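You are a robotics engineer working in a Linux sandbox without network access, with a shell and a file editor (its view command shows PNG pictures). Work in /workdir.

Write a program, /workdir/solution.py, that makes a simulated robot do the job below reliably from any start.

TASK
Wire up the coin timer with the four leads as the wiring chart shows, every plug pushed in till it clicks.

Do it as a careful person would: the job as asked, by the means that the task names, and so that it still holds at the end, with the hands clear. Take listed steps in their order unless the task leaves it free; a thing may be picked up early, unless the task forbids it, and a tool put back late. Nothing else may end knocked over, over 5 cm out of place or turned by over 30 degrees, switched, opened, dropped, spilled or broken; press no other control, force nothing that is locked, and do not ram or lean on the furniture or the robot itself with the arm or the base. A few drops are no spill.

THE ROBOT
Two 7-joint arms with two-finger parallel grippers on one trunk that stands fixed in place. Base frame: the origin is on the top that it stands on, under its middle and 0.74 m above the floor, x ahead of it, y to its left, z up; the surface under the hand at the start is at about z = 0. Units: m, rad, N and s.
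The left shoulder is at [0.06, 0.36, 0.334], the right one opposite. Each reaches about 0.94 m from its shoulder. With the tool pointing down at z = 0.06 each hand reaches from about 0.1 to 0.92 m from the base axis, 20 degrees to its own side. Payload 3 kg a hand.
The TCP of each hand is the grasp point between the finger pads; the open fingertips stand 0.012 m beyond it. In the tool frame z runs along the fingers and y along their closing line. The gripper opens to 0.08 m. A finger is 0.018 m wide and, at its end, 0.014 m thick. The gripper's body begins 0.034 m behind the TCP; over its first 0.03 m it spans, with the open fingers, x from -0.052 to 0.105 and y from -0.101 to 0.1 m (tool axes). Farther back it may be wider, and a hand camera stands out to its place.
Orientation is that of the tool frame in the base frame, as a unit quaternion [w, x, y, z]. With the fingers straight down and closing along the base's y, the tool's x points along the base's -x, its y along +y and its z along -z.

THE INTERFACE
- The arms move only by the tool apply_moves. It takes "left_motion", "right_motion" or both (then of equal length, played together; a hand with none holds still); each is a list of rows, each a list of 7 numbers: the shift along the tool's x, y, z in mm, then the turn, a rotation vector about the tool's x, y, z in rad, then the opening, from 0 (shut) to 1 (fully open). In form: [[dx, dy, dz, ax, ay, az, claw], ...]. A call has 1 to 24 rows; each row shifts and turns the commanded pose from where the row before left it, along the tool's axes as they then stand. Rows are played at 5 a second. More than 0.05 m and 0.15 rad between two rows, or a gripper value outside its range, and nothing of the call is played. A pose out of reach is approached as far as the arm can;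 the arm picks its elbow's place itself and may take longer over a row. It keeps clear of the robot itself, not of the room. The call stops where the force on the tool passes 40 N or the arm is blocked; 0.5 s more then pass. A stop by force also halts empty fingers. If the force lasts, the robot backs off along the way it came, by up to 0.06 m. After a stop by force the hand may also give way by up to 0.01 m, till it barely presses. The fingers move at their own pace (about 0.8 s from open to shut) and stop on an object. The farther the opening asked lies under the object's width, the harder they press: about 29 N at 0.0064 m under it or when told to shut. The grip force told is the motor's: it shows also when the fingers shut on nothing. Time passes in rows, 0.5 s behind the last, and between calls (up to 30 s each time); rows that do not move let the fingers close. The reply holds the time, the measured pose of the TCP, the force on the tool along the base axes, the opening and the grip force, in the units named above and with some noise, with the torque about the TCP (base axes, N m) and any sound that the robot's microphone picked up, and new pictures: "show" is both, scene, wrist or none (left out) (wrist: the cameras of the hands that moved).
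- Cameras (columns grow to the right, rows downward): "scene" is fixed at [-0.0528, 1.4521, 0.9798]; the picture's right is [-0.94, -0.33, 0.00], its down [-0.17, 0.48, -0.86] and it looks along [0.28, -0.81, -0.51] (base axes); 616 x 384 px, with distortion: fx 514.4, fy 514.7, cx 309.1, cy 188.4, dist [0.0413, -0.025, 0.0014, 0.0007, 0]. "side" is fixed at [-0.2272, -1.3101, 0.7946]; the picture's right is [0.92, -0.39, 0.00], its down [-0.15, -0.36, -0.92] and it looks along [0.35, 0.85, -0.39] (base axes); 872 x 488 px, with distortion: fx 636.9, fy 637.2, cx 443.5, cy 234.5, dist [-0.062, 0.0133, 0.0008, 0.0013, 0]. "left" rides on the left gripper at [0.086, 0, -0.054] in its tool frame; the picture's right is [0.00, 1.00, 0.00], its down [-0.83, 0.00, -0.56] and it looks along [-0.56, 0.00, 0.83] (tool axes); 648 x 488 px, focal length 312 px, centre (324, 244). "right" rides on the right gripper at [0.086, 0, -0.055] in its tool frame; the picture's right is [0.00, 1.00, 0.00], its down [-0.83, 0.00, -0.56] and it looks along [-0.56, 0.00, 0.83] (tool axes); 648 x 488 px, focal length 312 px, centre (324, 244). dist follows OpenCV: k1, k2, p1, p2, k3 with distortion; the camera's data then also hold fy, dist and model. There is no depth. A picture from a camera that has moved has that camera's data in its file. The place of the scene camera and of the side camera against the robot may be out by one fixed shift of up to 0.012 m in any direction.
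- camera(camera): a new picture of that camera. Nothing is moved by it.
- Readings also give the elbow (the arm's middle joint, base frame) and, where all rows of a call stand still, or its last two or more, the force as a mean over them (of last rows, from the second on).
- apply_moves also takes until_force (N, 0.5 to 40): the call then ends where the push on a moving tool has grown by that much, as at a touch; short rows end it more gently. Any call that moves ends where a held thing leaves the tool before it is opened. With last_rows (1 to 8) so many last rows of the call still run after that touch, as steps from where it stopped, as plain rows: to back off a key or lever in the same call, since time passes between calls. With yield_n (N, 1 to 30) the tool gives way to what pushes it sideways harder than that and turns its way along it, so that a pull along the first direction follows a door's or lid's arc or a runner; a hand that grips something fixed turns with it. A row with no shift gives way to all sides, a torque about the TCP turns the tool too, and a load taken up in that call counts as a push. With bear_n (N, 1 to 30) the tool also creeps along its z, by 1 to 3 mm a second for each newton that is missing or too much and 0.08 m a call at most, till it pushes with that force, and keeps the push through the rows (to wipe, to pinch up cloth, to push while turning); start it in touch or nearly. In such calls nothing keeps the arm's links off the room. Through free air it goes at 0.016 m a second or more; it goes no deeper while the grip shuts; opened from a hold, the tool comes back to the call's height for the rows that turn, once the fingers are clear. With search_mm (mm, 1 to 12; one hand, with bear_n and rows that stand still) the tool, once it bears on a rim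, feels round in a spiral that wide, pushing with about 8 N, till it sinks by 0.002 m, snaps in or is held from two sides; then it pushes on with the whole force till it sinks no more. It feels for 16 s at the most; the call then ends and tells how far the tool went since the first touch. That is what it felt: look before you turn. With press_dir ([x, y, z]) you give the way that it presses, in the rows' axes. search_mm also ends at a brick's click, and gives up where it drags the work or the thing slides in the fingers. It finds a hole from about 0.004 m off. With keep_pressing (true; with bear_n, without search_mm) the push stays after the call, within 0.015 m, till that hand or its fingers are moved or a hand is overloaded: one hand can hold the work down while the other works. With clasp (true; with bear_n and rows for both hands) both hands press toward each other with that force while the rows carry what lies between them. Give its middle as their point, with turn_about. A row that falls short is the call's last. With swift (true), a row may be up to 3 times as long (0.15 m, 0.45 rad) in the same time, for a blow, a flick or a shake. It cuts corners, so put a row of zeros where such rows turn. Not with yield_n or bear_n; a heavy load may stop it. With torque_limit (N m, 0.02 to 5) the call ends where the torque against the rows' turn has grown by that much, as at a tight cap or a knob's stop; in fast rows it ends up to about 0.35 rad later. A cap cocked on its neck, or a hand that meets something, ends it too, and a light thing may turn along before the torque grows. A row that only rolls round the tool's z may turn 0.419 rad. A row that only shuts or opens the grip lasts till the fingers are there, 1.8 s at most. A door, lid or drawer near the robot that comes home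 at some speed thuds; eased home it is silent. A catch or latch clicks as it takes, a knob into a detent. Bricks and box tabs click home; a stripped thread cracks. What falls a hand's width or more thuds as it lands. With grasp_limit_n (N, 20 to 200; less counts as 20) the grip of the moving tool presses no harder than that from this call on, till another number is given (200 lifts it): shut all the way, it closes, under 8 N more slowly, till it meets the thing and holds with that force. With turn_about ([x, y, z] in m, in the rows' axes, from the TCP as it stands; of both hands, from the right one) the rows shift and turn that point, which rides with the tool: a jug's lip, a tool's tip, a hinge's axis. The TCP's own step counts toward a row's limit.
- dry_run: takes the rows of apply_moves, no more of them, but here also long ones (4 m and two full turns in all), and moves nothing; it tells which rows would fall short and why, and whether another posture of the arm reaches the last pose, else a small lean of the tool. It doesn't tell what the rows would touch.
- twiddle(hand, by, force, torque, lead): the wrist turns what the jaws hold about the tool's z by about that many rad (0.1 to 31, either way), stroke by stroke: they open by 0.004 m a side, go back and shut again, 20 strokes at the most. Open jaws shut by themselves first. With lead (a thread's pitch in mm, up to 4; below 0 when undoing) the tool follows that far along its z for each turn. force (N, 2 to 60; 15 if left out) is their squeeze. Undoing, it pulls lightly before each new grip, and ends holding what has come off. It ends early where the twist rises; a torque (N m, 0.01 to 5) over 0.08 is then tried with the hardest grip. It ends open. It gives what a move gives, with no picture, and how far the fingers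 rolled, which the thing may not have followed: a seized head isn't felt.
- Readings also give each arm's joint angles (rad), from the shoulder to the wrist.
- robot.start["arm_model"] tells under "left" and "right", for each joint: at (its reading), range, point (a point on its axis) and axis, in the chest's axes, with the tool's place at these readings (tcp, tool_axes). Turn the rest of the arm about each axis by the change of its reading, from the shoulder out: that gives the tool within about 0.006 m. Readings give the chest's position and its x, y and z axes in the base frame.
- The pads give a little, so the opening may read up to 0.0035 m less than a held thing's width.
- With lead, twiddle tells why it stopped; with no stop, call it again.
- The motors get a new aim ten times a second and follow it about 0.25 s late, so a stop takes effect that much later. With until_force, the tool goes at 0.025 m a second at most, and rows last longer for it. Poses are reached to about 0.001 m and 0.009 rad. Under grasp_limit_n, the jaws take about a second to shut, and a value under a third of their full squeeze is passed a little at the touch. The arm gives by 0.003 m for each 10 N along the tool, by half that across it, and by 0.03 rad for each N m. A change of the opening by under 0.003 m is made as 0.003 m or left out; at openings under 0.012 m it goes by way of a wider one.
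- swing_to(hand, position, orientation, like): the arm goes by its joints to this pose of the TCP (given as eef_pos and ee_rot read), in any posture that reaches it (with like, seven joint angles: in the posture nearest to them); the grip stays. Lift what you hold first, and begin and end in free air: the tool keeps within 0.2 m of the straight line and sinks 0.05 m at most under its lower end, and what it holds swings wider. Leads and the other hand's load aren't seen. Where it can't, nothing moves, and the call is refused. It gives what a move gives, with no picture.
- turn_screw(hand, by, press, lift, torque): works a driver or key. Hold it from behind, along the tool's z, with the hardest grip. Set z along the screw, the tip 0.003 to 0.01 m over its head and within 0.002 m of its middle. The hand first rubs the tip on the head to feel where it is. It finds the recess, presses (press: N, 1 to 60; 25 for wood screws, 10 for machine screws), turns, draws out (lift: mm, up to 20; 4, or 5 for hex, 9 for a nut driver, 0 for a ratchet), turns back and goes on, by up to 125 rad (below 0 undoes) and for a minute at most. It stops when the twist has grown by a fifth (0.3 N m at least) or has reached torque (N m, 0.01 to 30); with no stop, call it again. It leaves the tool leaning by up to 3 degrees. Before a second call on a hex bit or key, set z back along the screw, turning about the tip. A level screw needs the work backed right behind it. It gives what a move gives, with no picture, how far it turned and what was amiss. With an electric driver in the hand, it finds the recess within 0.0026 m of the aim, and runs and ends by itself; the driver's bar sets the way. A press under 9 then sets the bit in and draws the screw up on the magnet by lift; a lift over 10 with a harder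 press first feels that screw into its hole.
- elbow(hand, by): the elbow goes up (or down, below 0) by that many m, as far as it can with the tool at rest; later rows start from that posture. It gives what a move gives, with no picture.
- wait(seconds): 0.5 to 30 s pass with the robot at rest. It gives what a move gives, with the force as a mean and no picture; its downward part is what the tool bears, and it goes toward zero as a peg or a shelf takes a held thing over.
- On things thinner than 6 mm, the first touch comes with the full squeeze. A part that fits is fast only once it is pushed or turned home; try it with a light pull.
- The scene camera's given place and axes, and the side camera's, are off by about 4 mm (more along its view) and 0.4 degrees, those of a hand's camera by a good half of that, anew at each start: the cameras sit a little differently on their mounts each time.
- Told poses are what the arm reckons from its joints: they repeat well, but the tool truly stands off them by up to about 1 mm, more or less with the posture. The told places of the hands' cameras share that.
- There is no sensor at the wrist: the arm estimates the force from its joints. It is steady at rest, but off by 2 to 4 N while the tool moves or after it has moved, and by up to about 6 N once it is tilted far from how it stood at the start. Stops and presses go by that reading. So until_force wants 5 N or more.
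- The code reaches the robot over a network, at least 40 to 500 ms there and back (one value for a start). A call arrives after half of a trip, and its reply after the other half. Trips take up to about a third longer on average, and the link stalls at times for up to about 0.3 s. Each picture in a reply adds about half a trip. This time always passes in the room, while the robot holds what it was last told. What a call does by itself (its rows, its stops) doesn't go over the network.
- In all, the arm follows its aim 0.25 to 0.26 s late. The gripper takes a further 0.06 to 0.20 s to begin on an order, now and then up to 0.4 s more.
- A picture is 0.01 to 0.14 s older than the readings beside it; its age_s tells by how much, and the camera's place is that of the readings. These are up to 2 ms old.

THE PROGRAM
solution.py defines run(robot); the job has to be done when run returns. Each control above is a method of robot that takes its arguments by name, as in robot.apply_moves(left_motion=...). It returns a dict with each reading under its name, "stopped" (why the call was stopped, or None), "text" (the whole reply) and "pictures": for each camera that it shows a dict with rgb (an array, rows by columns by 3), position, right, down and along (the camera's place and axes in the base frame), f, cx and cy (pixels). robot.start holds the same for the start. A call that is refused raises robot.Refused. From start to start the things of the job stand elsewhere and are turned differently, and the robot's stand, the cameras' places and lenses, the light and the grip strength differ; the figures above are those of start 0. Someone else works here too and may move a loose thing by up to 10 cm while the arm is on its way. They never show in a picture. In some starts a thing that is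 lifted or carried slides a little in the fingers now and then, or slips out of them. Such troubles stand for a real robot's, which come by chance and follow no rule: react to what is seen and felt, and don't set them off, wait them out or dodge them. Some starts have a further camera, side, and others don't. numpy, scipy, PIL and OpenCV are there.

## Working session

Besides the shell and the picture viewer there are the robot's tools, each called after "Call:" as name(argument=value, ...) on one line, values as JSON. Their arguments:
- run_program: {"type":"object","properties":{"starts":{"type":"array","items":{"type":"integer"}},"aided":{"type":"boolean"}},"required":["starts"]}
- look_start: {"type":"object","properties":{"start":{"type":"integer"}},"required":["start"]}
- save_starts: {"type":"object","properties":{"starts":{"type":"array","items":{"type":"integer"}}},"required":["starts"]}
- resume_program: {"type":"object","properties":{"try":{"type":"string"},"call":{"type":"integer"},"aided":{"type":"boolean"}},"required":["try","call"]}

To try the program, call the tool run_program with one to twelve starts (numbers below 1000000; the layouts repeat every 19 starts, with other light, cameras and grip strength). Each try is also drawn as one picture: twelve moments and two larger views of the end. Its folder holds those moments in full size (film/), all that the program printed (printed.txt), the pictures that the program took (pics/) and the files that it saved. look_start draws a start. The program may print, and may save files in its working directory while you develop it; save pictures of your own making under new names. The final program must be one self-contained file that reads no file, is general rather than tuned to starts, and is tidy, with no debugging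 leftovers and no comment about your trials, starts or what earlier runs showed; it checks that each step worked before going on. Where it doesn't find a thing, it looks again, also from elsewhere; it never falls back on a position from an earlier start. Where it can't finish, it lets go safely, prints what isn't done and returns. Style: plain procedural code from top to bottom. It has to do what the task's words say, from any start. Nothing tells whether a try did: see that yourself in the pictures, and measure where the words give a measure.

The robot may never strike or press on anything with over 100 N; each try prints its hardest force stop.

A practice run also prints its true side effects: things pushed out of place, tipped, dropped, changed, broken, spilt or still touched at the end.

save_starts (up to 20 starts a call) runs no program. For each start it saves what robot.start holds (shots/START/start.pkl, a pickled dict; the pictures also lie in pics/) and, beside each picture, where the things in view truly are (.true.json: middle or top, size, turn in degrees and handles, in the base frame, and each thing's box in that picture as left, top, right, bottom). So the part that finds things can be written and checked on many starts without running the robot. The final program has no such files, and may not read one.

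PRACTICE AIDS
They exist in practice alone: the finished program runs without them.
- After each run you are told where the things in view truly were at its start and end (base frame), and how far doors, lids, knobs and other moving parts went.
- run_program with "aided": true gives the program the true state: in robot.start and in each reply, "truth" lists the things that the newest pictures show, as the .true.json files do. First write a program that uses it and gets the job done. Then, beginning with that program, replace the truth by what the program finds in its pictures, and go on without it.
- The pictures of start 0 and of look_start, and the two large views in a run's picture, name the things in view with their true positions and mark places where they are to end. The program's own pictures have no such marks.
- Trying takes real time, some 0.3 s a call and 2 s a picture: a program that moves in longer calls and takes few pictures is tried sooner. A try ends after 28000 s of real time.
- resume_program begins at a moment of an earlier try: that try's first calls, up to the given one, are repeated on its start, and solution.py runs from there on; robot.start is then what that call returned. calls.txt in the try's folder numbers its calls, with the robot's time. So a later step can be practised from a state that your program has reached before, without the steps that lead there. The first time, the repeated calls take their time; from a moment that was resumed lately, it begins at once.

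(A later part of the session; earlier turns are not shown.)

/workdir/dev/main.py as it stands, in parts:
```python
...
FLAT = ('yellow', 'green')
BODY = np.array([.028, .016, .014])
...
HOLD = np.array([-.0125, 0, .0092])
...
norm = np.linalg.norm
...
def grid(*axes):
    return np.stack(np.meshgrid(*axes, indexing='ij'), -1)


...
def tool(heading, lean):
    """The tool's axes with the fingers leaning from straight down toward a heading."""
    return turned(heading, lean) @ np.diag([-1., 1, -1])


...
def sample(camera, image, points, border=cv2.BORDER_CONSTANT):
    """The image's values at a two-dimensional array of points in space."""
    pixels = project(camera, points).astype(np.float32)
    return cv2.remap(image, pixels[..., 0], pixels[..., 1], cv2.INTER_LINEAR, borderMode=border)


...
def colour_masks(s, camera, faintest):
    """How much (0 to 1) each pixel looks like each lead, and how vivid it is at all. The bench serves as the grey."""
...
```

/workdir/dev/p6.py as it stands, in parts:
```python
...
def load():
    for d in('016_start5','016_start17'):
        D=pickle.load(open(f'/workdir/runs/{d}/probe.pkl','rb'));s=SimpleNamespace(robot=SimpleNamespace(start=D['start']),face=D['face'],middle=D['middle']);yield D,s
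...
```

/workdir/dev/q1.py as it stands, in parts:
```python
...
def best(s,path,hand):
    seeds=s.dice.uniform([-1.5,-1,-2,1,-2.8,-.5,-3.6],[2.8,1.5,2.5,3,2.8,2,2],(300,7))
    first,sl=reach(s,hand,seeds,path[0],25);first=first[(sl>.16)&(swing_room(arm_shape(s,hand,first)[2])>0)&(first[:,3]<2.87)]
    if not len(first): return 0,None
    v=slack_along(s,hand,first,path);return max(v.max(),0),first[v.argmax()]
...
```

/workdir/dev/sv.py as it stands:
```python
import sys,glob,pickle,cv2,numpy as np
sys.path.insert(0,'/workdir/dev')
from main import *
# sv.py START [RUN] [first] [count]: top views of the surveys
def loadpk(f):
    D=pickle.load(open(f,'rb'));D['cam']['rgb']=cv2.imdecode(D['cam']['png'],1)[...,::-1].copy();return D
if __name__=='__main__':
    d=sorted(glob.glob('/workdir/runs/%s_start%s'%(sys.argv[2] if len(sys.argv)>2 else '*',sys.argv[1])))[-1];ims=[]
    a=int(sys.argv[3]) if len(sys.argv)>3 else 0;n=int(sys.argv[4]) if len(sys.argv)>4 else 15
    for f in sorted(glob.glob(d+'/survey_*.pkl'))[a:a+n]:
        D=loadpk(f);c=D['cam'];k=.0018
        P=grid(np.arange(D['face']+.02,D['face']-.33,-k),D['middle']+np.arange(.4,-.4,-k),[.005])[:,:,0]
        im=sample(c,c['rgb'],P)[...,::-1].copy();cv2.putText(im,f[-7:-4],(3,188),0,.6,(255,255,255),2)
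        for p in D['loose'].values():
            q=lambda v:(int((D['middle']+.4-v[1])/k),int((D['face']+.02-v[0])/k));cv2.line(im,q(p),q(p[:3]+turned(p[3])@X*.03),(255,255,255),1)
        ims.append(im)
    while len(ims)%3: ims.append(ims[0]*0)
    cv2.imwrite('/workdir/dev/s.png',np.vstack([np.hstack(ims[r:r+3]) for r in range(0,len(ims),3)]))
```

```bash
cd /workdir/dev; cat > b.sh <<'E'
python lb.py "$@" | sed 's/ w 1[45][.0-9]* err \[[^]]*\] -\?[0-9]*//g; s/; !F[0-9]//g; s/; !srch//g; s/ODD [^;]*;//' | cut -c1-300
E
sh b.sh 5 023; sh b.sh 3 023
```

```text
/workdir/runs/023_start5
rig 437.0 139.5 [1.7 -2.1 -4.2] [4.8 -2.6 -3.5]; rolls rL20; 
@14 h0 rL[46 178 -25] rR[96 68 -24] yL[131 -104 40] yR[52 -196 36] gL[103 341 8] gR[89 221 10] bL[27 85 -32] bR[92 -17 -32] ybrg; P15.5 gR(150,263); !dry rt: row 15, 16, 17, 18 (row 15: the arm would meet the other arm;; !dry rt: row 16, 17, 18 (row 16: the arm would meet the other arm; sho; !dry rt
@36 h0 gR[152 263 3] ybrg; P18.7 rR; rR r l30 ; OK; 
@54 h1 rL[44 186 -8] ybgr;  P17.8 rL; rL r l30 ; OK; 
@72 h2 ybgr; P17.3 bR(100,-162)~(125,-13); bR r l10 sh ; 
@91 h2 bL[123 -15 22] bR[98 -165 7] ygrb; P15.4 bL; bL r l30 ; OK; 
@113 h3 ygrb; P15.0 bR; bR l l30 ; OK; 
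@141 h4 yL[52 -194 38] yR[230 -232 -80] ygrb;  P13.4 yL(75,150)~(125,38); yL r sk-24 l10 sh ; 
@165 h4 yL[86 149 30] yR[141 40 -60] grby;  P11.5 gL(75,-25)~(125,-175); No; P12.2 yR; yR l sk-24 l30 ; OK; 
@200 h5 yL[112 105 57] grby;  P15.8 yL; hangs; yL r l30 None w 26.2 line 18; False; 
@217 h5 grby; P15.9 yL; hangs; yL r l30 None w 26.2 line 18; False; 
@227 h5 grby; P16.4 yR(150,-50)~(175,62); ! apply   heard: pop (1.3 3.3 -0.8); laydown; PULLOUT yR True; 
@241 h4 yR[51 -26 -24] grby; P13.4 yR(150,-50)~(175,62); yR r l30 sh ; 
@260 h4 yL[230 25 48] yR[149 -51 0] grby;  P12.4 yL; !refused swing_to it found no way there; nothing moved; swing failed right [-0.4,0.2,1.7,2.0,-0.1,0.9,0.9] [-1.0,-0.2,2.4,2.5,-0.2,0.2,0.7]; yL r l30 ; OK; 
@286 h5 yR[125 -55 -82] grby; P10.5 yR; yR l l30 ; OK; 
@317 h6 gbyr; P9.4 gL(100,-38)~(125,-188); No; P9.9 gL(150,62)~(175,-50); No; P10.5 gR(100,-150)~(125,-38); No; P11.0 gR(150,-62)~(175,50); No; P11.4 gL(125,13)~(150,-138); No; P11.5 gR(50,-188)~(125,-38); No; P12.0 gL(150,-88)~(175,-238); No; P12.3 gR(50,-112)~(125,0); No; P12.4 gL(50,113)~(125,-38
@321 h6 MISSING:bR gbyr; 
@323 h6 rL[140 253 -153] yR[144 109 147] MISSING:gL gbyr;  P29.2 rR(100,-175)~(125,-25); ! apply   heard: pop (1.7 -0.3 -0.1); laydown; PULLOUT rR True; 
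@343 h3 rR[47 99 -12] gL[104 341 -1] open:yR open:rL gbry; ! apply   heard: pop (1.2 1.8 -0.4); laydown; PULLOUT yR True; 
@357 h3 rR[47 100 -25] yR[80 -30 -60] open:rL gbyr; ! apply   heard: pop (2 0.3 -0.1); laydown; !dry rt: row 6, 7 (row 6: the arm would meet the robot's body; short b; PULLOUT rL True; 
@372 h3 rL[71 200 -25] gbyr; P17.8 rR(150,0); rR r l30 sh ; ! apply   right hand out of reach, approached as far as the arm can: r; move short [0.5 0.4 -90.7] 0.0028; 
@388 h3 rL[24 204 -24] rR[126 17 -56] yR[77 -28 -76] gbyr; P24.1 rR; rR l l30 ; OK; 
@412 h4 gbyr; P28.3 rL(75,200); rL r sk12 as-3 l30 sh ; 
@438 h4 rL[68 200 -16] gbyr; P21.0 rL; rL r l30 ; OK; 
@459 h5 gbyr; P17.0 yL(75,200)~(125,50); ! apply   heard: pop (0.4 2 0.4); laydown; PULLOUT yL True; 
@472 h4 yL[48 190 28] yR[77 -37 -61] gbyr;  P13.4 yR; yR r sk12 as-3 l30 None w 29.2 line 23; False; 
@481 h4 gbyr; P14.0 yL(75,200)~(125,50); yL r l30 sh None w 26.2 line 23; False; 
@493 h4 gbyr; P15.5 yL(75,200)~(125,50); yL r l30 sh None w 26.2 line 23; False; END real 2e+03 cpu 79.6 
/workdir/runs/023_start3
rig 437.5 88.0 [-1.3 -0.9 2.0] [-0.0 1.7 -2.0]; rolls; 
@14 h0 rL[101 141 2] rR[100 21 0] yL[64 -90 -25] yR[103 -208 -24] gL[89 202 15] gR[59 85 13] bL[62 -19 9] bR[35 -137 12] grby; P15.3 yL(50,-188)~(125,-300); yL l l10 sh ; 
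@37 h0 yL[44 -188 -4] yR[125 -301 -20] grby; P15.6 yL(100,-188); yL l l10 sh ; 
@53 h0 yL[99 -187 -8] grby; P16.3 yL(50,-225); yL l l10 sh ; 
@69 h0 yL[49 -225 -8] yR[124 -304 -6] grby; P16.8 bR; bR l l30 ; OK; 
@89 h1 bL[59 -21 35] gybr; P13.6 rL(50,150); rL r l10 sh ; 
@110 h1 rL[49 149 -1] gybr; P13.4 bL; bL r l30 ; OK; 
@128 h2 gyrb; P13.2 rL(100,150)~(125,0); rL r l10 sh ; 
@146 h2 rL[97 151 -8] rR[126 11 -20] gybr; P11.0 rR; rR r l30 ; OK; 
@164 h3 gybr; P10.1 rL; rL r l30 ; push False [-6.8 -2.6 0.7] ih (2.52 1.08) true [-0.4 0.7 0.9] 84 0 port [0.0 0.7 -1.8] 0.401 F [-6.8 0.7 -0.3]; after [-1.1 0.3 0.9] 81 1; push False [-7.0 -2.3 0.7] ih (0.7 0.7) true [-0.7 0.9 -0.1] 82 1 port [0.0 1.0 -1.5] 0.446 F [-6.1 1.3 -0.2]; after [-0.9 0.8
@211 h3 rL[47 259 14] gybr; P10.0 rL; rL r l30 ; push False [-5.2 -0.3 2.5] ih (0.502 1.13) true [0.1 0.2 1.3] 84 1 port [0.0 0.7 -1.5] 0.362 F [-2.6 4.3 4.1]; after [-0.7 1.0 1.9] 85 0; OK; 
@246 h4 gybr; P9.1 gL(100,-38)~(125,-188); gL r l10 sh ; 
@265 h4 gL[100 -38 -8] gR[133 -210 -28] ybrg; P7.4 gR; gR l l30 sh ; OK; 
@291 h5 gL[95 -38 6] ybrg; P6.1 gL; gL l l30 ; OK; 
@314 h6 ybrg; P5.1 yL(75,163)~(125,50); yL r l10 sh ; 
@341 h6 yL[73 164 -12] yR[126 55 -18] brgy;  P2.1 yR; yR r l30 ; OK; 
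@359 h7 yL[71 158 14] brgy;  P1.1 yL; yL r l30 ; push False [-7.7 1.2 11.2] ih (-4.15 2.36) true [0.2 0.3 2.6] 77 -1 port [0.0 1.0 -2.3] 0.379 F [-5.2 0.9 -0.7]; after [-0.8 0.4 1.2] 70 -2; ih None true [-1.1 0.1 0.7] 70 -1 w 15.2; laydown; 
@386 h7 yL[48 112 0] brgy;  P1.1 yL; yL r l30 ; push False [-6.8 0.8 8.6] ih (-3.81 2.28) true [-0.1 1.0 2.3] 76 0 port [0.0 0.7 -2.3] 0.358 F [-4.2 2.1 2.8]; after [-0.7 -0.0 1.7] 74 -1; ih None true [-0.9 0.9 2.1] 74 -1 w 15.2; laydown; 
@417 h7 yL[95 124 16] brgy;  P1.1 yL; yL r l30 sh ; OK; 
@441 h8 brgy; swing failed right [1.4,0.0,-0.7,2.4,2.7,-0.5,-2.0] [0.0,-0.1,-1.2,1.9,0.0,1.4,-0.8]; 
@530 h8 brgy; END real 2.25e+03 cpu 49.5 
```

```bash
cd /workdir/dev; sed -n 1,30p /workdir/runs/023_start5/log.txt | cut -c1-260; grep -n "#31[0-9]\|#32[0-9]" /workdir/runs/023_start5/log.txt | cut -c1-220 | head -70
```

```text
  20 #14 rig 437.0 139.5 [1.7 -2.1 -4.2] [4.8 -2.6 -3.5]
  20 #14 rolls rL20
  29 #17 SURVEY@14 home 0 rL[46 178 -25] rR[96 68 -24] yL[131 -104 40] yR[52 -196 36] gL[103 341 8] gR[89 221 10] bL[27 85 -32] bR[92 -17 -32] / stack ybrg r>g:6 r>b:5 g>r:26
  29 #17   plan 15.5 | gR(150,263)
  35 #19   !dry rt: row 15, 16, 17, 18 (row 15: the arm would meet the other arm; short by 0.006 m and 0.0 rad; no clear 
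  37 #21   !dry rt: row 16, 17, 18 (row 16: the arm would meet the other arm; short by 0.038 m and 0.0 rad; no clear post
  42 #24   !dry rt: row 16, 17, 18 (row 16: the arm would meet the other arm; short by 0.032 m and 0.0 rad; no clear post
  54 #32   pick gR r sk0 l0 sh [89 220 8] w 15.2 err [-1.2 -1.2 -0.0] 0
  65 #36 STEP gR [150 263 0]  True
  70 #39 SURVEY@36 home 0 rL[46 186 -20] rR[96 68 -24] yL[130 -104 36] yR[53 -196 38] gL[104 341 -1] gR[152 263 3] bL[26 84 -32] bR[92 -16 -32] / stack ybrg r>b:4
  70 #39   plan 18.7 | rR
  85 #47   pick rR r sk0 l30 [97 70 -25] w 15.1 err [-2.4 0.4 0.0] 1
  94 #52   ! apply  row 5 (right hand): FORCE  (-3.7 1.1 -0.4)
  96 #53   ! apply srch row 5 (right hand): it sank and bears again, or is held from two sides : [0.0071, 0.0004, 0.001] heard: snap (-2.7 2.2 0.5)
 100 #53   push True [-0.0 0.0 1.7] ih (-0.1 -0.1) true [1.4 -0.1 -0.3] 91 1 port [0.0 -0.3 -1.3] 0.761 F [-2.7 2.2 0.5]
 107 #58 SURVEY@54 home 1 rL[44 186 -8] yL[129 -103 38] yR[53 -196 38] gL[104 342 0] gR[152 263 3] bL[35 90 -32] bR[92 -17 -33] / stack ybgr r>b:11
 107 #58    odd (b [26 85 -33] z7 90 14)
 107 #58   plan 17.8 | rL
 121 #65   pick rL r sk0 l30 [45 186 -9] w 15.1 err [-2.1 -0.5 0.0] 0
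 131 #70   ! apply  row 4 (right hand): FORCE  (-0.6 1.1 0.4)
 132 #71   ! apply srch row 5 (right hand): it sank and bears again, or is held from two sides : [0.0079, -0.0003, 0.0011] heard: snap (-0.7 -0.2 -2)
 136 #71   push True [-0.5 -0.0 1.6] ih (0.612 -0.108) true [2.5 3.3 1.4] 90 1 port [0.0 0.0 -1.5] 0.598 F [-0.7 -0.2 -2.0]
 143 #76 SURVEY@72 home 2 yL[130 -103 38] yR[52 -196 38] gL[104 342 0] gR[151 263 3] bL[34 90 -30] bR[92 -16 -32] / stack ybgr r>b:8
 143 #76    odd (b [26 85 -33] z7 90 14)
 143 #76   plan 17.3 | bR(100,-162)~(125,-13)
 158 #84   pick bR r sk0 l10 sh [93 -14 -32] w 15.2 err [-2.2 0.1 0.3] 1
 193 #90   ! apply  row 3 (right hand): FORCE  (1.3 0.6 -0.4)
 196 #91 LIFT bR [100 -162 0] [125 -13 0] True
 203 #95 SURVEY@91 home 2 yL[131 -104 38] yR[52 -196 36] gL[104 341 -1] gR[151 262 2] bL[123 -15 22] bR[98 -165 7] / stack ygrb y>b:5 b>y:16
 203 #95    odd (b [97 -164 4] z8 84 19)
89: 685 #312   ! apply  row 7 (left hand): FORCE  (-1.3 -0.2 -0.8)
90: 687 #313   ! apply srch row 5 (left hand): it sank and bears again, or is held from two sides : [0.0052, 0.0002, -0.0004] (-2.5 -0.5 -2.5)
91: 696 #316   push True [1.2 -0.6 1.0] ih (-4.81 2.54) true [1.3 -0.3 2.8] 83 0 port [0.0 0.8 -1.5] 0.557 F [-3.2 -3.4 -1.4]
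92: 703 #321 SURVEY@317 home 6 gL[103 342 -2] gR[150 264 2] / stack gbyr r>y:36 y>r:21
93: 703 #321   plan 9.4 | gL(100,-38)~(125,-188)
94: 703 #321 LIFT gL [100 -38 0] [125 -188 0] None
95: 703 #321   plan 9.9 | gL(150,62)~(175,-50)
96: 703 #321 LIFT gL [150 62 0] [175 -50 0] None
97: 703 #321   plan 10.5 | gR(100,-150)~(125,-38)
98: 703 #321 LIFT gR [100 -150 0] [125 -38 0] None
99: 703 #321   plan 11.0 | gR(150,-62)~(175,50)
100: 703 #321 LIFT gR [150 -62 0] [175 50 0] None
101: 703 #321   plan 11.4 | gL(125,13)~(150,-138)
102: 703 #321 LIFT gL [125 13 0] [150 -138 0] None
103: 703 #321   plan 11.5 | gR(50,-188)~(125,-38)
104: 703 #321 LIFT gR [50 -188 0] [125 -38 0] None
105: 703 #321   plan 12.0 | gL(150,-88)~(175,-238)
106: 703 #321 LIFT gL [150 -88 0] [175 -238 0] None
107: 703 #321   plan 12.3 | gR(50,-112)~(125,0)
108: 703 #321 LIFT gR [50 -112 0] [125 0 0] None
109: 703 #321   plan 12.4 | gL(50,113)~(125,-38)
110: 703 #321 LIFT gL [50 113 0] [125 -38 0] None
111: 703 #321   plan 12.9 | gR(125,-200)~(150,-50)
112: 703 #321 LIFT gR [125 -200 0] [150 -50 0] None
113: 703 #321   plan 13.3 | gL(150,100)~(175,-50)
114: 703 #321 LIFT gL [150 100 0] [175 -50 0] None
115: 703 #321   plan 13.6 | gR(150,-125)~(175,-13)
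116: 703 #321 LIFT gR [150 -125 0] [175 -13 0] None
117: 729 #323 SURVEY@321 home 6 gL[102 341 -2] gR[149 264 3] / stack gbyr r>y:28 y>r:17 MISSING:bR
118: 732 #325 SURVEY@323 home 6 rL[140 253 -153] yR[144 109 147] gR[150 264 3] / stack gbyr r>y:26 y>r:16 MISSING:gL
119: 732 #325    odd (g [102 341 -2] z7 90 14)
120: 732 #325   plan 29.2 | rR(100,-175)~(125,-25)
```

```bash
cd /workdir/dev; for i in 0 1 2 8 9 17; do sh b.sh $i 023 | cut -c1-220; done
```

```text
/workdir/runs/023_start0
rig 440.0 90.5 [2.9 -3.0 0.3] [-0.4 0.4 2.7]; rolls; 
@14 h0 rL[41 45 -8] rR[55 -75 -8] yL[81 -211 6] yR[64 -331 4] gL[78 305 11] gR[58 186 10] bL[64 -19 10] bR[41 -137 10] rygb; P14.7 bR; bR r l30 ; OK; 
@37 h1 bL[60 -25 34] yrgb; P13.2 bL; bL r l30 ; OK; 
@59 h2 yrgb; P12.1 gR(75,-125)~(125,-12); gR r l10 sh ; 
@77 h2 gL[144 -9 24] gR[72 -128 12] yrbg; P11.0 gR; gR r l30 ; OK; 
@99 h3 yrbg; P9.7 gL; gL r l30 ; OK; 
@118 h4 yrbg; P14.8 rL(75,175)~(125,62); rL r l30 sh ; 
@138 h4 rL[69 177 -9] rR[101 59 -16] ybgr; P6.3 rR; rR r l30 ; OK; 
@160 h5 ybgr; P5.4 rL; rL r l30 ; OK; 
@183 h6 ybgr; P4.4 yL(75,163)~(125,50); yL r l10 sh ; 
@202 h6 yL[72 167 -12] yR[128 53 -21] bgry;  P2.1 yR; yR r l30 ; OK; 
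@223 h7 yL[70 160 12] bgry; P1.1 yL; yL r l30 ; push False [-7.3 -2.0 11.4] ih (-2.82 2.01) true [-1.1 -0.3 2.7] 77 0 port [0.0 -1.0 -1.5] 0.317 F [-3.2 -0.6 0.4]; after [-2.7 0.9 0.4] 66 1; push False [5.3 -1.1 -0.3] ih
@269 h7 yL[146 71 16] bgry;  P1.1 yL; yL r l30 ; push False [-4.9 -0.7 13.0] ih (-1.66 2.57) true [-1.4 0.2 3.4] 73 1 port [0.0 -1.0 -2.0] 0.203 F [0.4 -0.1 -0.6]; after [-4.1 -0.3 1.4] 60 0; push False [5.6 -0.9 -0.4] i
@314 h7 yL[49 153 10] bgry;  P1.1 yL; yL r l30 ; push False [3.8 -0.4 -4.9] ih (0.414 3.32) true [-2.8 0.3 4.1] 72 0 port [0.0 -0.7 -1.5] 0.121 F [-5.6 0.4 -4.7]; after [-7.8 -0.5 8.0] 89 -2; ih None true [-6.8 -0.4 7.9]
@349 h7 yL[99 137 16] bgry;  P1.1 yL; yL r l30 ; OK; 
@374 h8 bgry; !refused swing_to it found no way there; nothing moved; swing failed right [2.6,1.0,-1.7,2.8,1.0,0.7,0.1] [2.5,1.5,-1.7,2.8,1.5,1.2,-0.3]; 
@460 h8 bgry; END real 2.08e+03 cpu 35.1 
/workdir/runs/023_start1
rig 440.5 90.0 [0.8 -1.0 0.7] [-3.8 -1.0 4.0]; rolls; 
@14 h0 rL[45 159 -26] rR[98 51 -26] yL[106 -218 -31] yR[165 -322 -30] gL[33 212 -28] gR[91 107 -28] bL[71 -5 1] bR[70 -125 0] rygb; P13.0 bR(125,-150); bR r l10 sh ; 
@29 h0 bR[121 -151 -6] rygb; P11.9 bL; bL r l30 ; OK; 
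@52 h1 rygb; P11.0 bR; bR l l30 ; OK; 
@80 h2 yrgb; P11.8 gR(75,-125)~(125,-12); gR r l10 sh ; 
@105 h2 gL[124 -1 24] gR[73 -126 10] yrbg; P10.4 gL; gL r l30 ; OK; 
@124 h3 ybrg;  P8.0 gR; gR r l30 ; OK; 
@147 h4 ybrg; P7.0 rR; rR r l30 ; OK; 
@169 h5 ybgr; P6.3 rL; rL r l30 ; OK; 
@188 h6 ybgr; P5.4 yL(100,50)~(125,-62); yL r l10 sh ; 
@207 h6 yL[96 52 -8] yR[112 -109 -23] bgyr;  P3.9 yL(75,125)~(125,-25); yL r l10 sh ; 
@226 h6 yL[71 127 -7] yR[137 -27 -23] bgry;  P2.0 yR; yR r l30 sh ; OK; 
@244 h7 bgry; P1.1 yL; yL r l30 ; OK; 
@268 h8 bgry; !refused swing_to it found no way there; nothing moved; swing failed right [2.7,0.9,-1.8,2.8,0.7,0.8,0.5] [2.5,1.5,-1.7,2.8,1.6,1.2,-0.3]; 
@354 h8 bgry; END real 1.61e+03 cpu 39 
/workdir/runs/023_start2
rig 437.0 90.5 [-0.3 -1.4 -1.6] [3.2 1.5 -7.8]; rolls; 
@14 h0 rL[113 118 -7] rR[114 -5 -12] yL[38 -128 -6] yR[51 -249 -8] gL[65 354 14] gR[40 236 13] bL[94 63 18] bR[59 -52 18] ygbr; P15.4 rL(75,163); rL r l10 sh ; 
@29 h0 rL[75 163 1] ygbr; P14.4 rR; rR r l30 ; OK; 
@47 h1 ygbr; P13.0 rL; rL r l30 ; OK; 
@66 h2 ygbr; P16.9 bR(100,-162)~(125,-12); bR r l10 sh ; 
@85 h2 bL[122 -11 24] bR[97 -165 7] ygrb; P10.0 bL; bL r l30 ; OK; 
@104 h3 ygrb; P14.1 bR; bR r l30 ; OK; 
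@130 h4 ygrb; P8.0 yL(75,125)~(125,12); yL r l30 sh ; 
@156 h4 yL[70 128 -11] yR[115 11 -19] grby;  P6.1 yR; yR r l30 ; OK; 
@175 h5 grby; P10.2 yL; yL r l30 ; ih None true [1.6 -0.5 2.4] 79 0 w 15.1; laydown; 
@194 h5 yL[47 175 16] grby;  P11.2 yL; yL r l30 ; OK; 
@217 h6 grby; P4.1 gR(75,-125)~(125,25); gR r l30 sh ; 
@235 h6 gL[119 26 22] gR[72 -127 7] rbyg;  P2.4 gL; gL r l30 sh ; OK; 
@256 h7 rbyg; P1.1 gR; gR r l30 ; ih None true [0.7 0.1 2.6] 77 1 w 15.1; laydown; 
@275 h7 gR[49 -177 -16] rbyg;  P1.1 gR; gR r l30 ; OK; 
@298 h8 rbyg; !refused swing_to it found no way there; nothing moved; swing failed right [2.7,0.7,-1.6,2.7,0.9,0.3,0.2] [2.5,1.5,-1.7,2.8,1.6,1.2,-0.3]; !refused swing_to it found no way there; nothing moved; swing faile
@390 h8 rbyg; END real 1.71e+03 cpu 38.7 
/workdir/runs/023_start8
rig 439.5 190.0 [-1.3 -0.9 3.5] [3.3 1.5 -0.3]; rolls rL30; 
@14 h0 rL[47 34 -1] rR[52 -87 -4] yL[149 -79 1] yR[141 -200 2] gL[56 310 6] gR[48 191 6] bL[55 -52 4] bR[44 -172 4] bryg; P17.7 yR(100,-162); yR r l10 sh ; 
@29 h0 yR[96 -164 4] brgy; P18.4 yR(100,-225); yR r l10 sh ; 
@45 h0 yR[91 -225 0] brgy; P18.9 yL(100,-138); yL r l10 sh ; 
@61 h0 yL[94 -139 -8] brgy; P17.1 rL(75,150); rL r l10 sh ; 
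@76 h0 rL[72 150 32] bgyr; P16.3 rR; rR r sk-24 as-3 l30 sh None w 33 line 26; False; 
@86 h0 bgyr; P17.7 rR; rR r sk-24 as-3 l30 sh None w 33 line 26; False; 
@97 h0 bgyr; P17.9 rL(100,150)~(125,0); rL r l10 sh ; 
@118 h0 rL[96 152 -5] rR[104 0 -17] bgyr; P15.8 rR; rR r l30 ; OK; 
@138 h1 bgyr; P14.8 rL; rL r l30 sh ; ! apply  row 5 (right hand): the force on the tool passed its limit at; OK; 
@160 h2 bgyr; P15.7 yL(100,50)~(125,-100); yL r l10 sh ; 
@179 h2 yL[95 51 -3] yR[122 -101 -22] bgry; P13.3 yR; yR r l30 ; OK; 
@197 h3 bgry; P12.3 yL; yL r l30 ; OK; 
@220 h4 bgry; P10.5 bL; bL r l30 ; OK; 
@238 h5 gryb; P9.3 bR; bR r l30 ; OK; 
@262 h6 gryb; P8.3 gR(75,-162)~(125,-50); gR r l10 sh None w 25.9 line 26; False; 
@272 h6 gryb;  P9.4 gL(50,25)~(125,-125); No; P9.6 gR(75,-162)~(125,-50); hangs; gR r l10 sh None w 25.9 line 18; False; 
@280 h6 gryb; P9.4 gL(50,25)~(125,-125); No; P10.0 gL(125,-50)~(150,-162); No; P10.7 gL(150,25)~(175,-88); No; P11.0 gR(75,-162)~(125,-50); hangs; gR r sk-12 l30 sh ; 
@297 h6 gL[140 -55 20] gR[73 -167 15] rybg; P2.5 gL; gL r l30 ; OK; 
@316 h7 gR[71 -161 -12] rybg;  P1.1 gR; gR r l30 ; OK; 
@339 h8 rybg3; SEATED grip failed rL; 
@409 h8 rybg; END real 1.72e+03 cpu 68.4 
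/workdir/runs/023_start9
rig 439.0 90.5 [-0.5 -2.2 -0.4] [0.4 -0.7 2.4]; rolls; 
@14 h0 rL[47 192 2] rR[50 72 0] yL[60 -222 10] yR[34 -339 9] gL[53 225 1] gR[58 105 -2] bL[102 1 -22] bR[148 -111 -23] rygb; P12.5 bR(100,-150); bR r l10 sh ; 
@29 h0 bL[101 -2 -3] bR[99 -148 0] rygb; P11.5 bL; bL r l30 ; OK; 
@51 h1 ygrb; P12.1 bR; bR l l30 ; OK; 
@77 h2 ygbr; P11.0 rL(100,150); rL r as-3 l10 sh ; 
@97 h2 rL[97 154 0] ygbr; P10.0 rR; rR r as-3 l30 sh ; OK; 
@115 h3 ygbr; P9.1 rL; rL r l30 ; OK; 
@134 h4 ygbr; P8.2 gR(75,-125)~(125,25); gR r l10 sh ; 
@152 h4 gL[125 26 27] gR[73 -125 7] ybrg;  P6.5 gR; gR r l30 ; OK; 
@175 h5 ybrg; P5.3 gL; gL r l30 ; OK; 
@194 h6 ybrg; P4.2 yL(75,125)~(125,-25); yL r l10 sh ; 
@213 h6 yL[71 129 -5] yR[134 -28 -20] brgy;  P2.0 yR; yR r l30 sh ; OK; 
@231 h7 brgy; P1.1 yL; yL r l30 ; OK; 
@255 h8 brgy; 
@332 h8 brgy; END real 1.33e+03 cpu 35.4 
/workdir/runs/023_start17
rig 389.0 39.5 [-0.3 2.4 2.2] [1.8 0.1 -1.7]; rolls; 
@14 h0 rL[53 142 10] rR[69 21 13] yL[86 -239 -38] yR[158 -335 -38] gL[160 209 16] gR[128 94 12] bL[77 -47 -36] bR[144 -146 -37] ybrg; P16.9 gR(175,150)~(200,300); No; P17.9 gR(50,-100)~(125,50); gR r l10 sh ; 
@32 h0 gL[122 47 20] gR[47 -103 2] ybrg; P16.3 gL; gL r l30 ; OK; 
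@51 h1 rybg; P15.9 gR; gR l l30 ; OK; 
@81 h2 rgyb; P13.4 yL(175,-188); yL l l10 sh ; 
@97 h2 yL[176 -189 -2] yR[159 -334 -24] rgby; P13.7 bL(75,-62); bL l l10 sh ; 
@112 h2 bL[68 -64 -20] brgy; P14.4 yL(75,-112)~(125,-225); yL l l10 sh ; 
@131 h2 yL[69 -113 -8] yR[122 -226 -19] brgy; P12.5 rL(75,175)~(125,62); rL r l10 sh ; 
@155 h2 rL[73 176 -11] rR[114 76 -2] bL[77 136 16] bR[145 -146 -66] bgyr; P12.0 rR; rR r l30 ; OK; 
@176 h3 bgyr; P10.9 rL; rL r sk12 l30 ; OK; 
@198 h4 bgyr; P10.0 yR(50,-62)~(125,50); yR l l10 sh ; 
@222 h4 yL[139 47 17] yR[48 -66 8] bgyr; P8.0 yL; yL r l30 ; OK; 
@252 h5 yR[49 -55 -21] bgry;  P6.4 yR; yR r l30 ; OK; 
@275 h6 bgry; P5.4 bR(75,-225)~(125,-112); bR l l10 sh ; 
@299 h6 bL[121 -105 11] bR[73 -228 13] gryb; P2.2 bL; bL l l30 sh ; OK; 
@320 h7 bR[69 -227 -2] gryb; P1.1 bR; bR l l30 ; OK; 
@343 h8 gryb; 
@433 h8 gryb; END real 2.03e+03 cpu 41.9 
```

```bash
cd /workdir/dev; awk '/#2[2-9][0-9]|#3[0-7][0-9]/' /workdir/runs/023_start0/log.txt | cut -c1-230 | head -60
```

```text
 507 #222   push True [-1.6 0.2 -0.1] ih (-0.9 -0.9) true [0.1 -0.1 -0.6] 90 -1 port [0.0 0.0 -0.3] 0.515 F [-5.6 1.5 -0.7]
 514 #227 SURVEY@223 home 7 yL[70 160 12] / stack bgry r>y:2 y>r:25 y>g:23 g>y:1 g>b:4
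 514 #227    odd (y [73 158 15] z10 77 25)
 514 #227   plan 1.1 | yL
 527 #235   pick yL r sk0 l30 [72 158 17] w 15.4 err [0.8 0.3 -2.8] 2
 535 #240   ! apply  row 7 (right hand): FORCE  (1.1 0 1.5)
 537 #241   ! apply srch row 5 (right hand): it sank and bears again, or is held from two sides : [0.0032, -0.0016, 0.0063] (-3.2 -0.6 0.4)
 552 #241   push False [-7.3 -2.0 11.4] ih (-2.82 2.01) true [-1.1 -0.3 2.7] 77 0 port [0.0 -1.0 -1.5] 0.317 F [-3.2 -0.6 0.4]
 552 #242     after [-2.7 0.9 0.4] 66 1
 556 #247   ! apply  row 7 (right hand): FORCE  (0 -1 -0.3)
 558 #248   ! apply srch  : [0.0015, 0.0002, 0.0007] (-7.8 2.4 0.7)
 590 #257   push False [5.3 -1.1 -0.3] ih (-0.122 1.95) true [-2.4 0.1 0.7] 69 0 port [0.0 4.0 -1.5] 0.182 F [-6.3 1.9 2.0]
 590 #258     after [-11.3 0.1 -2.0] 33 0
 592 #259   laydown
 598 #262   ! apply  row 2 (right hand): FORCE  (1.6 -0.4 2.6)
 606 #265   ! apply  row 2 (right hand): FORCE  (2 0 2.7)
 614 #268   ! apply  row 2 (right hand): FORCE  (0 -0.1 1)
 622 #273 SURVEY@269 home 7 yL[146 71 16] / stack bgry y>g:23 g>b:5
 622 #273    odd (y [149 69 21] z11 74 30)
 622 #273   plan 1.1 | yL
 635 #281   pick yL r sk0 l30 [147 71 23] w 15.4 err [2.5 0.7 -4.0] 2
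 648 #286   ! apply  row 6 (right hand): FORCE  (1.3 -0.3 1)
 650 #287   ! apply srch row 5 (right hand): it sank and bears again, or is held from two sides : [0.0058, -0.0007, 0.0092] (0.4 -0.1 -0.6)
 660 #287   push False [-4.9 -0.7 13.0] ih (-1.66 2.57) true [-1.4 0.2 3.4] 73 1 port [0.0 -1.0 -2.0] 0.203 F [0.4 -0.1 -0.6]
 660 #288     after [-4.1 -0.3 1.4] 60 0
 681 #302   push False [5.6 -0.9 -0.4] ih (2.28 2.61) true [-4.1 -0.7 2.3] 65 0 port [0.0 2.2 -1.8] 0.149 F [-7.2 3.7 1.5]
 681 #303     after [-11.6 -0.1 -1.2] 34 0
 683 #304   laydown
 689 #307   ! apply  row 2 (right hand): FORCE  (-0.1 0.7 1.4)
 695 #310   ! apply  row 2 (right hand): FORCE  (-0.7 -0.9 2.3)
 702 #313   ! apply  row 2 (right hand): FORCE  (0.1 0.7 1.9)
 710 #318 SURVEY@314 home 7 yL[49 153 10] / stack bgry r>y:3 y>r:25 y>g:24 g>y:4 g>b:3
 710 #318    odd (y [53 150 14] z11 71 29)
 710 #318   plan 1.1 | yL
 722 #326   pick yL r sk0 l30 [50 151 16] w 15.4 err [3.1 0.1 -4.0] 2
 730 #331   ! apply  row 6 (right hand): FORCE  (0.5 -2.5 -0.2)
 732 #332   ! apply srch row 5 (right hand): it sank and bears again, or is held from two sides : [0.0033, 0.0008, 0.0044] (-2.2 -2.2 0.5)
 756 #341   push False [3.8 -0.4 -4.9] ih (0.414 3.32) true [-2.8 0.3 4.1] 72 0 port [0.0 -0.7 -1.5] 0.121 F [-5.6 0.4 -4.7]
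 756 #342     after [-7.8 -0.5 8.0] 89 -2
 760 #345   ih None true [-6.8 -0.4 7.9] 87 0 w 15.4
 760 #345   laydown
 775 #353 SURVEY@349 home 7 yL[99 137 16] / stack bgry y>r:24 y>g:20 g>y:2 g>b:13
 775 #353    odd (y [103 135 19] z10 75 26)
 775 #353   plan 1.1 | yL
 787 #361   pick yL r sk0 l30 [102 135 20] w 15.4 err [1.0 0.2 -3.0] 1
 797 #366   ! apply  row 6 (right hand): FORCE  (0 -0.4 1.6)
 798 #367   ! apply srch row 5 (right hand): it sank and bears again, or is held from two sides : [0.0033, 0.0021, 0.0016] (0.9 -0.2 -1.3)
 818 #373   push True [1.9 1.6 -2.2] ih (-4.15 2.36) true [-0.8 0.1 3.5] 77 0 port [0.0 -1.2 -1.3] 0.348 F [-6.2 1.4 2.4]
 824 #377 SURVEY@374 home 8 / stack bgry r>y:4 y>r:28 y>g:24 g>y:2 g>b:12
```

```bash
cd /workdir/dev; cat /workdir/runs/023_start*/log.txt | grep -o "push [TF][a-z]* .*true \[[^]]*\] [0-9]*" | awk '{print $NF, $2}' | sort -n | uniq -c | awk '{printf "%s:%s x%s; ", $2,substr($3,1,1),$1}'; cat sv4.py
```

```text
65:F x1; 69:F x1; 72:F x1; 73:F x1; 76:F x1; 76:T x1; 77:F x2; 77:T x2; 78:T x2; 79:T x2; 80:T x3; 81:T x3; 82:F x1; 83:T x2; 84:F x2; 84:T x3; 85:T x3; 86:T x2; 87:T x1; 88:T x4; 89:T x5; 90:T x29; 91:T x2; 94:T x1; from sv import *
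# sv4.py RUN START:CALL:PORTINDEX ... zoom round a plug
ims=[]
for a in sys.argv[2:]:
    k,n,i=map(int,a.split(':'))
    D=loadpk('/workdir/runs/%s_start%d/survey_%03d.pkl'%(sys.argv[1],k,n));c=D['cam'];kk=.0006;p=D['loose'].get(list(LEAD)[i],np.array([D['face']-.07,D['middle']+PORTS[list(LEAD)[i]],0,0]))
    P=grid(p[0]+np.arange(.11,-.07,-kk),p[1]+np.arange(.09,-.09,-kk),[.005])[:,:,0]
    im=sample(c,c['rgb'],P)[...,::-1].copy();cv2.putText(im,a,(3,292),0,.5,(255,255,255),1)
    q=lambda v:(int((p[1]+.09-v[1])/kk),int((p[0]+.11-v[0])/kk));cv2.line(im,q(p),q(p[:3]+turned(p[3])@X*.03),(255,255,255),1);ims.append(im[:300,:300])
while len(ims)%5: ims.append(ims[0]*0)
cv2.imwrite('s.png',np.vstack([np.hstack(ims[r:r+5]) for r in range(0,len(ims),5)]))
```

```bash
cd /workdir/dev; cat > ih1.py <<'E'
import glob,pickle,sys,numpy as np,cv2
from main import *
import main
rows=[]
for f in sorted(glob.glob('/workdir/runs/02[2-9]_start*/hand_*.pkl')):
    D=pickle.load(open(f,'rb'));c=D['cam'];c['rgb']=cv2.imdecode(c['png'],1)[...,::-1].copy()
    if not D['truth']: continue
    s=SimpleNamespace(face=D['face'],middle=D['middle'],grey={'h':D['grey']},hand='h')
    c['masks'],_=colour_masks(s,c,4);col=D['colour'];place,ax=D['pose']
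    axes=ax@tool(0,30).T
    if abs(axes[2,1])>.05: continue
    T=D['truth'];T=T['things'] if isinstance(T,dict) else T
    p=place-HOLD;best=None
    for t in T:
        if 'plug' in t['name'] and col in t['name']:
            g=np.array(t['centre'])+X*(-.003 if col in FLAT else -.0014)
            if best is None or norm(g-p)<norm(best[0]-p): best=(g,t)
    if best is None or norm(best[0]-p)>.012: continue
    heights=np.arange(-.02,.02,.0002);mask=c['masks'][col]
    rear=place-(HOLD+X*BODY[0]/2)
    strips=[sample(c,mask,rear+grid([0],side*np.linspace(.003,.0055,6),heights)[0]) for side in (1,-1)]
    run=np.cumsum(2*np.mean(strips,1).min(0)-1)
    bottom,top=heights[run[:100].argmin()],heights[100+run[100:].argmax()]
    t=best[1];ext=t['foot_top_z'][1]-t['foot_top_z'][0]
    rows.append((f.split('/')[3]+f[-8:-4],col[0],t['tilt'],*((best[0]-p)*1000),bottom*1000+7.1,(top-bottom)*1000,D['lifted']*1000))
pickle.dump(rows,open('/tmp/ih.pk','wb'))
rows.sort(key=lambda r:r[2])
for r in rows:
    if abs(r[2]-90)>3: print('%s %s t%d true %.1f %.1f %.1f | raised %.1f tall %.1f lift %.1f'%r)
A=np.array([r[2:] for r in rows if abs(r[2]-90)<=2]);print(len(A),'level: raised+lift',np.percentile(A[:,4]+A[:,6],[0,5,25,50,75,95,100]).round(1),'tall',np.percentile(A[:,5],[0,5,25,50,75,95,100]).round(1))
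E
python ih1.py
```

```text
023_start0_291 y t65 true -4.1 -0.7 2.3 | raised 2.7 tall 17.6 lift 0.0
023_start0_245 y t69 true -2.4 0.1 0.7 | raised 2.5 tall 16.4 lift 0.0
023_start3_382 y t70 true -1.1 0.0 0.7 | raised 5.1 tall 13.6 lift 0.0
023_start0_329 y t72 true -2.8 0.3 4.1 | raised 4.1 tall 17.8 lift 0.0
023_start0_284 y t73 true -1.4 0.3 3.4 | raised 3.7 tall 16.6 lift 0.0
023_start3_413 y t74 true -0.9 0.8 2.1 | raised 4.9 tall 13.6 lift 0.0
022_start0_386 y t76 true -1.1 -0.3 2.9 | raised 3.3 tall 16.0 lift 0.0
023_start1_259 y t76 true -3.1 0.4 3.2 | raised 4.3 tall 16.0 lift 0.0
023_start3_401 y t76 true -0.1 1.0 2.3 | raised 3.9 tall 14.8 lift 0.0
022_start2_205 y t77 true 0.8 0.5 1.6 | raised 3.9 tall 13.6 lift 0.0
023_start0_238 y t77 true -1.1 -0.3 2.7 | raised 3.3 tall 15.4 lift 0.0
023_start0_364 y t77 true -0.8 0.1 3.5 | raised 4.1 tall 15.4 lift 0.0
023_start2_271 g t77 true 0.7 0.2 2.6 | raised 5.5 tall 13.4 lift 0.0
023_start2_290 g t77 true -1.6 -0.2 2.7 | raised 4.3 tall 13.8 lift 0.0
023_start3_374 y t77 true 0.2 0.2 2.6 | raised 4.1 tall 14.6 lift 0.0
023_start3_432 y t78 true -0.2 0.5 -1.2 | raised 1.1 tall 14.0 lift 2.5
023_start9_246 y t78 true -2.3 0.2 1.4 | raised 2.7 tall 15.6 lift 0.0
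022_start10_246 b t79 true -0.7 0.1 1.1 | raised 0.7 tall 15.6 lift 0.0
022_start2_198 y t79 true 1.1 -0.2 2.1 | raised 4.5 tall 13.4 lift 0.0
023_start17_267 y t79 true -1.0 -0.3 1.8 | raised 3.9 tall 14.4 lift 0.0
023_start2_190 y t79 true 1.6 -0.5 2.4 | raised 4.7 tall 13.0 lift 0.0
023_start5_276 y t79 true 1.1 -0.6 1.6 | raised 3.3 tall 14.2 lift 0.0
022_start2_134 b t80 true 1.2 0.2 2.7 | raised 4.3 tall 13.4 lift 0.0
023_start2_209 y t80 true -0.1 0.6 1.8 | raised 3.9 tall 13.2 lift 0.0
023_start8_331 g t80 true -2.0 -0.3 1.4 | raised 3.3 tall 13.8 lift 0.0
023_start9_167 g t80 true -0.1 -0.6 1.8 | raised 4.5 tall 12.8 lift 0.0
022_start4_138 b t81 true 0.9 -0.1 3.1 | raised 3.5 tall 14.4 lift 0.0
023_start0_092 g t81 true -1.0 -0.8 2.0 | raised 4.3 tall 13.4 lift 0.0
023_start17_243 y t81 true 0.2 0.3 2.0 | raised 4.1 tall 14.0 lift 0.0
023_start2_123 b t81 true 0.5 0.3 2.0 | raised 3.5 tall 13.6 lift 0.0
022_start17_396 b t82 true 0.1 -0.2 1.5 | raised 1.9 tall 15.0 lift 0.0
022_start3_325 g t82 true -0.6 -0.1 1.6 | raised 3.9 tall 13.0 lift 0.0
022_start4_384 y t82 true -1.8 -0.2 1.5 | raised 3.9 tall 13.8 lift 0.0
022_start9_279 b t82 true -0.2 0.4 -1.2 | raised 0.9 tall 13.2 lift 2.5
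023_start3_194 r t82 true -0.7 0.9 -0.1 | raised 0.7 tall 15.0 lift 0.0
022_start1_297 g t83 true -2.4 0.7 1.0 | raised 3.5 tall 13.4 lift 0.0
023_start3_307 g t83 true -0.2 -0.4 1.7 | raised 3.3 tall 13.0 lift 0.0
023_start5_310 y t83 true 1.3 -0.3 2.8 | raised 4.5 tall 12.8 lift 0.0
022_start1_373 g t84 true -2.8 0.7 1.6 | raised 2.9 tall 14.0 lift 0.0
022_start17_297 r t84 true -1.3 -0.1 2.0 | raised 2.7 tall 15.2 lift 0.0
022_start7_271 g t84 true -0.5 0.0 0.9 | raised 2.5 tall 14.0 lift 0.0
023_start17_191 r t84 true 0.1 -0.4 0.5 | raised 1.5 tall 16.2 lift 0.0
023_start3_179 r t84 true -0.4 0.7 0.9 | raised 0.7 tall 16.6 lift 0.0
023_start3_224 r t84 true 0.1 0.2 1.3 | raised 1.3 tall 14.6 lift 0.0
023_start5_134 b t84 true -0.4 -1.0 1.6 | raised 3.1 tall 13.2 lift 0.0
022_start1_225 g t85 true -1.8 0.7 0.2 | raised 2.5 tall 13.6 lift 0.0
022_start12_187 b t85 true -0.8 0.1 -1.1 | raised 0.3 tall 13.4 lift 2.5
022_start4_411 g t85 true -1.7 -0.2 0.6 | raised 2.3 tall 14.2 lift 0.0
022_start8_426 g t85 true 1.2 -0.3 2.4 | raised 2.7 tall 13.2 lift 0.0
023_start1_139 g t85 true -1.9 0.1 1.1 | raised 3.3 tall 13.2 lift 0.0
023_start3_239 r t85 true -0.9 0.4 1.2 | raised 0.9 tall 15.2 lift 0.0
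023_start8_212 y t85 true 1.2 0.3 1.2 | raised 2.1 tall 13.8 lift 0.0
022_start0_156 r t86 true -1.9 -0.1 -2.9 | raised -2.1 tall 14.6 lift 2.5
022_start1_351 g t86 true -1.6 0.5 1.3 | raised 2.5 tall 13.8 lift 0.0
022_start3_220 r t86 true -0.4 1.2 0.7 | raised -0.1 tall 15.2 lift 0.0
022_start3_241 r t86 true -0.4 0.0 -0.2 | raised -0.3 tall 15.0 lift 0.0
022_start3_303 g t86 true 0.8 0.5 0.7 | raised 1.3 tall 13.6 lift 0.0
022_start5_090 b t86 true -0.7 -0.5 0.8 | raised 1.5 tall 14.0 lift 0.0
023_start0_174 r t86 true -0.2 0.1 2.0 | raised 1.5 tall 15.0 lift 0.0
023_start17_335 b t86 true -0.1 0.0 2.5 | raised 2.7 tall 13.6 lift 0.0
023_start1_044 b t94 true 0.9 0.5 -0.4 | raised 0.3 tall 16.0 lift 0.0
75 level: raised+lift [-1.3 -0.8 -0.1  0.1  0.7  1.6  2.6] tall [13.4 14.4 15.2 15.4 15.8 16.2 16.4]
```

```bash
cd /workdir/dev; cat > ih2.py <<'E'
import pickle,numpy as np
R=pickle.load(open('/tmp/ih.pk','rb'))
A=np.array([r[2:] for r in R]);t,z,raised,tall,lift=A[:,0],A[:,3],A[:,4],A[:,5],A[:,6]
p=np.radians(t-90);tip=z+24*p
def ramp(v,a,b): return np.clip((v-a)/(b-a),0,1)
def rep(n,pe,rear):
    e=np.degrees(pe-p);te=rear+38*pe-tip
    print(n)
    for lo,hi in((60,75),(75,80),(80,87),(87,100)):
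        m=(t>lo)&(t<=hi);print('  ',lo,hi,m.sum(),'pitch err %.1f±%.1f max %.0f'%(e[m].mean(),e[m].std(),abs(e[m]).max()),'tip err %.1f±%.1f'%(te[m].mean(),te[m].std()),'centre %.1f±%.1f'%((rear+14*pe-z)[m].mean(),(rear+14*pe-z)[m].std()))
r=raised+lift
rep('old',.06*np.maximum(0,tall-15.8)-.07*np.maximum(0,r-1),raised)
w=ramp(r,1.5,3);under=w*np.maximum(0,tall-13.4)
rep('new',.06*(1-w)*np.maximum(0,tall-15.8)-.05*np.maximum(0,r-.6)-.038*under,raised+under)
rep('new2',.06*(1-w)*np.maximum(0,tall-15.8)-.05*np.maximum(0,r-.6)-.038*under,raised+.7*under)
E
python ih2.py
```

```text
old
   60 75 6 pitch err 11.1±8.1 max 24 tip err 4.2±3.9 centre -0.4±1.0
   75 80 20 pitch err 0.7±3.7 max 11 tip err -0.8±1.8 centre -1.1±0.6
   80 87 39 pitch err -0.4±4.7 max 19 tip err -0.7±3.0 centre -0.5±1.2
   87 100 79 pitch err -0.1±1.4 max 7 tip err 0.2±1.0 centre 0.2±0.6
new
   60 75 6 pitch err 5.7±5.3 max 13 tip err 2.9±2.9 centre 0.5±0.8
   75 80 20 pitch err 0.9±2.6 max 11 tip err 0.2±1.2 centre -0.2±0.4
   80 87 39 pitch err -0.2±4.3 max 19 tip err -0.3±2.5 centre -0.2±0.9
   87 100 79 pitch err -0.3±1.6 max 10 tip err 0.1±1.0 centre 0.2±0.6
new2
   60 75 6 pitch err 5.7±5.3 max 13 tip err 2.2±3.1 centre -0.2±1.1
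   75 80 20 pitch err 0.9±2.6 max 11 tip err -0.1±1.3 centre -0.5±0.5
   80 87 39 pitch err -0.2±4.3 max 19 tip err -0.3±2.6 centre -0.3±1.0
   87 100 79 pitch err -0.3±1.6 max 10 tip err 0.1±1.0 centre 0.2±0.6
```

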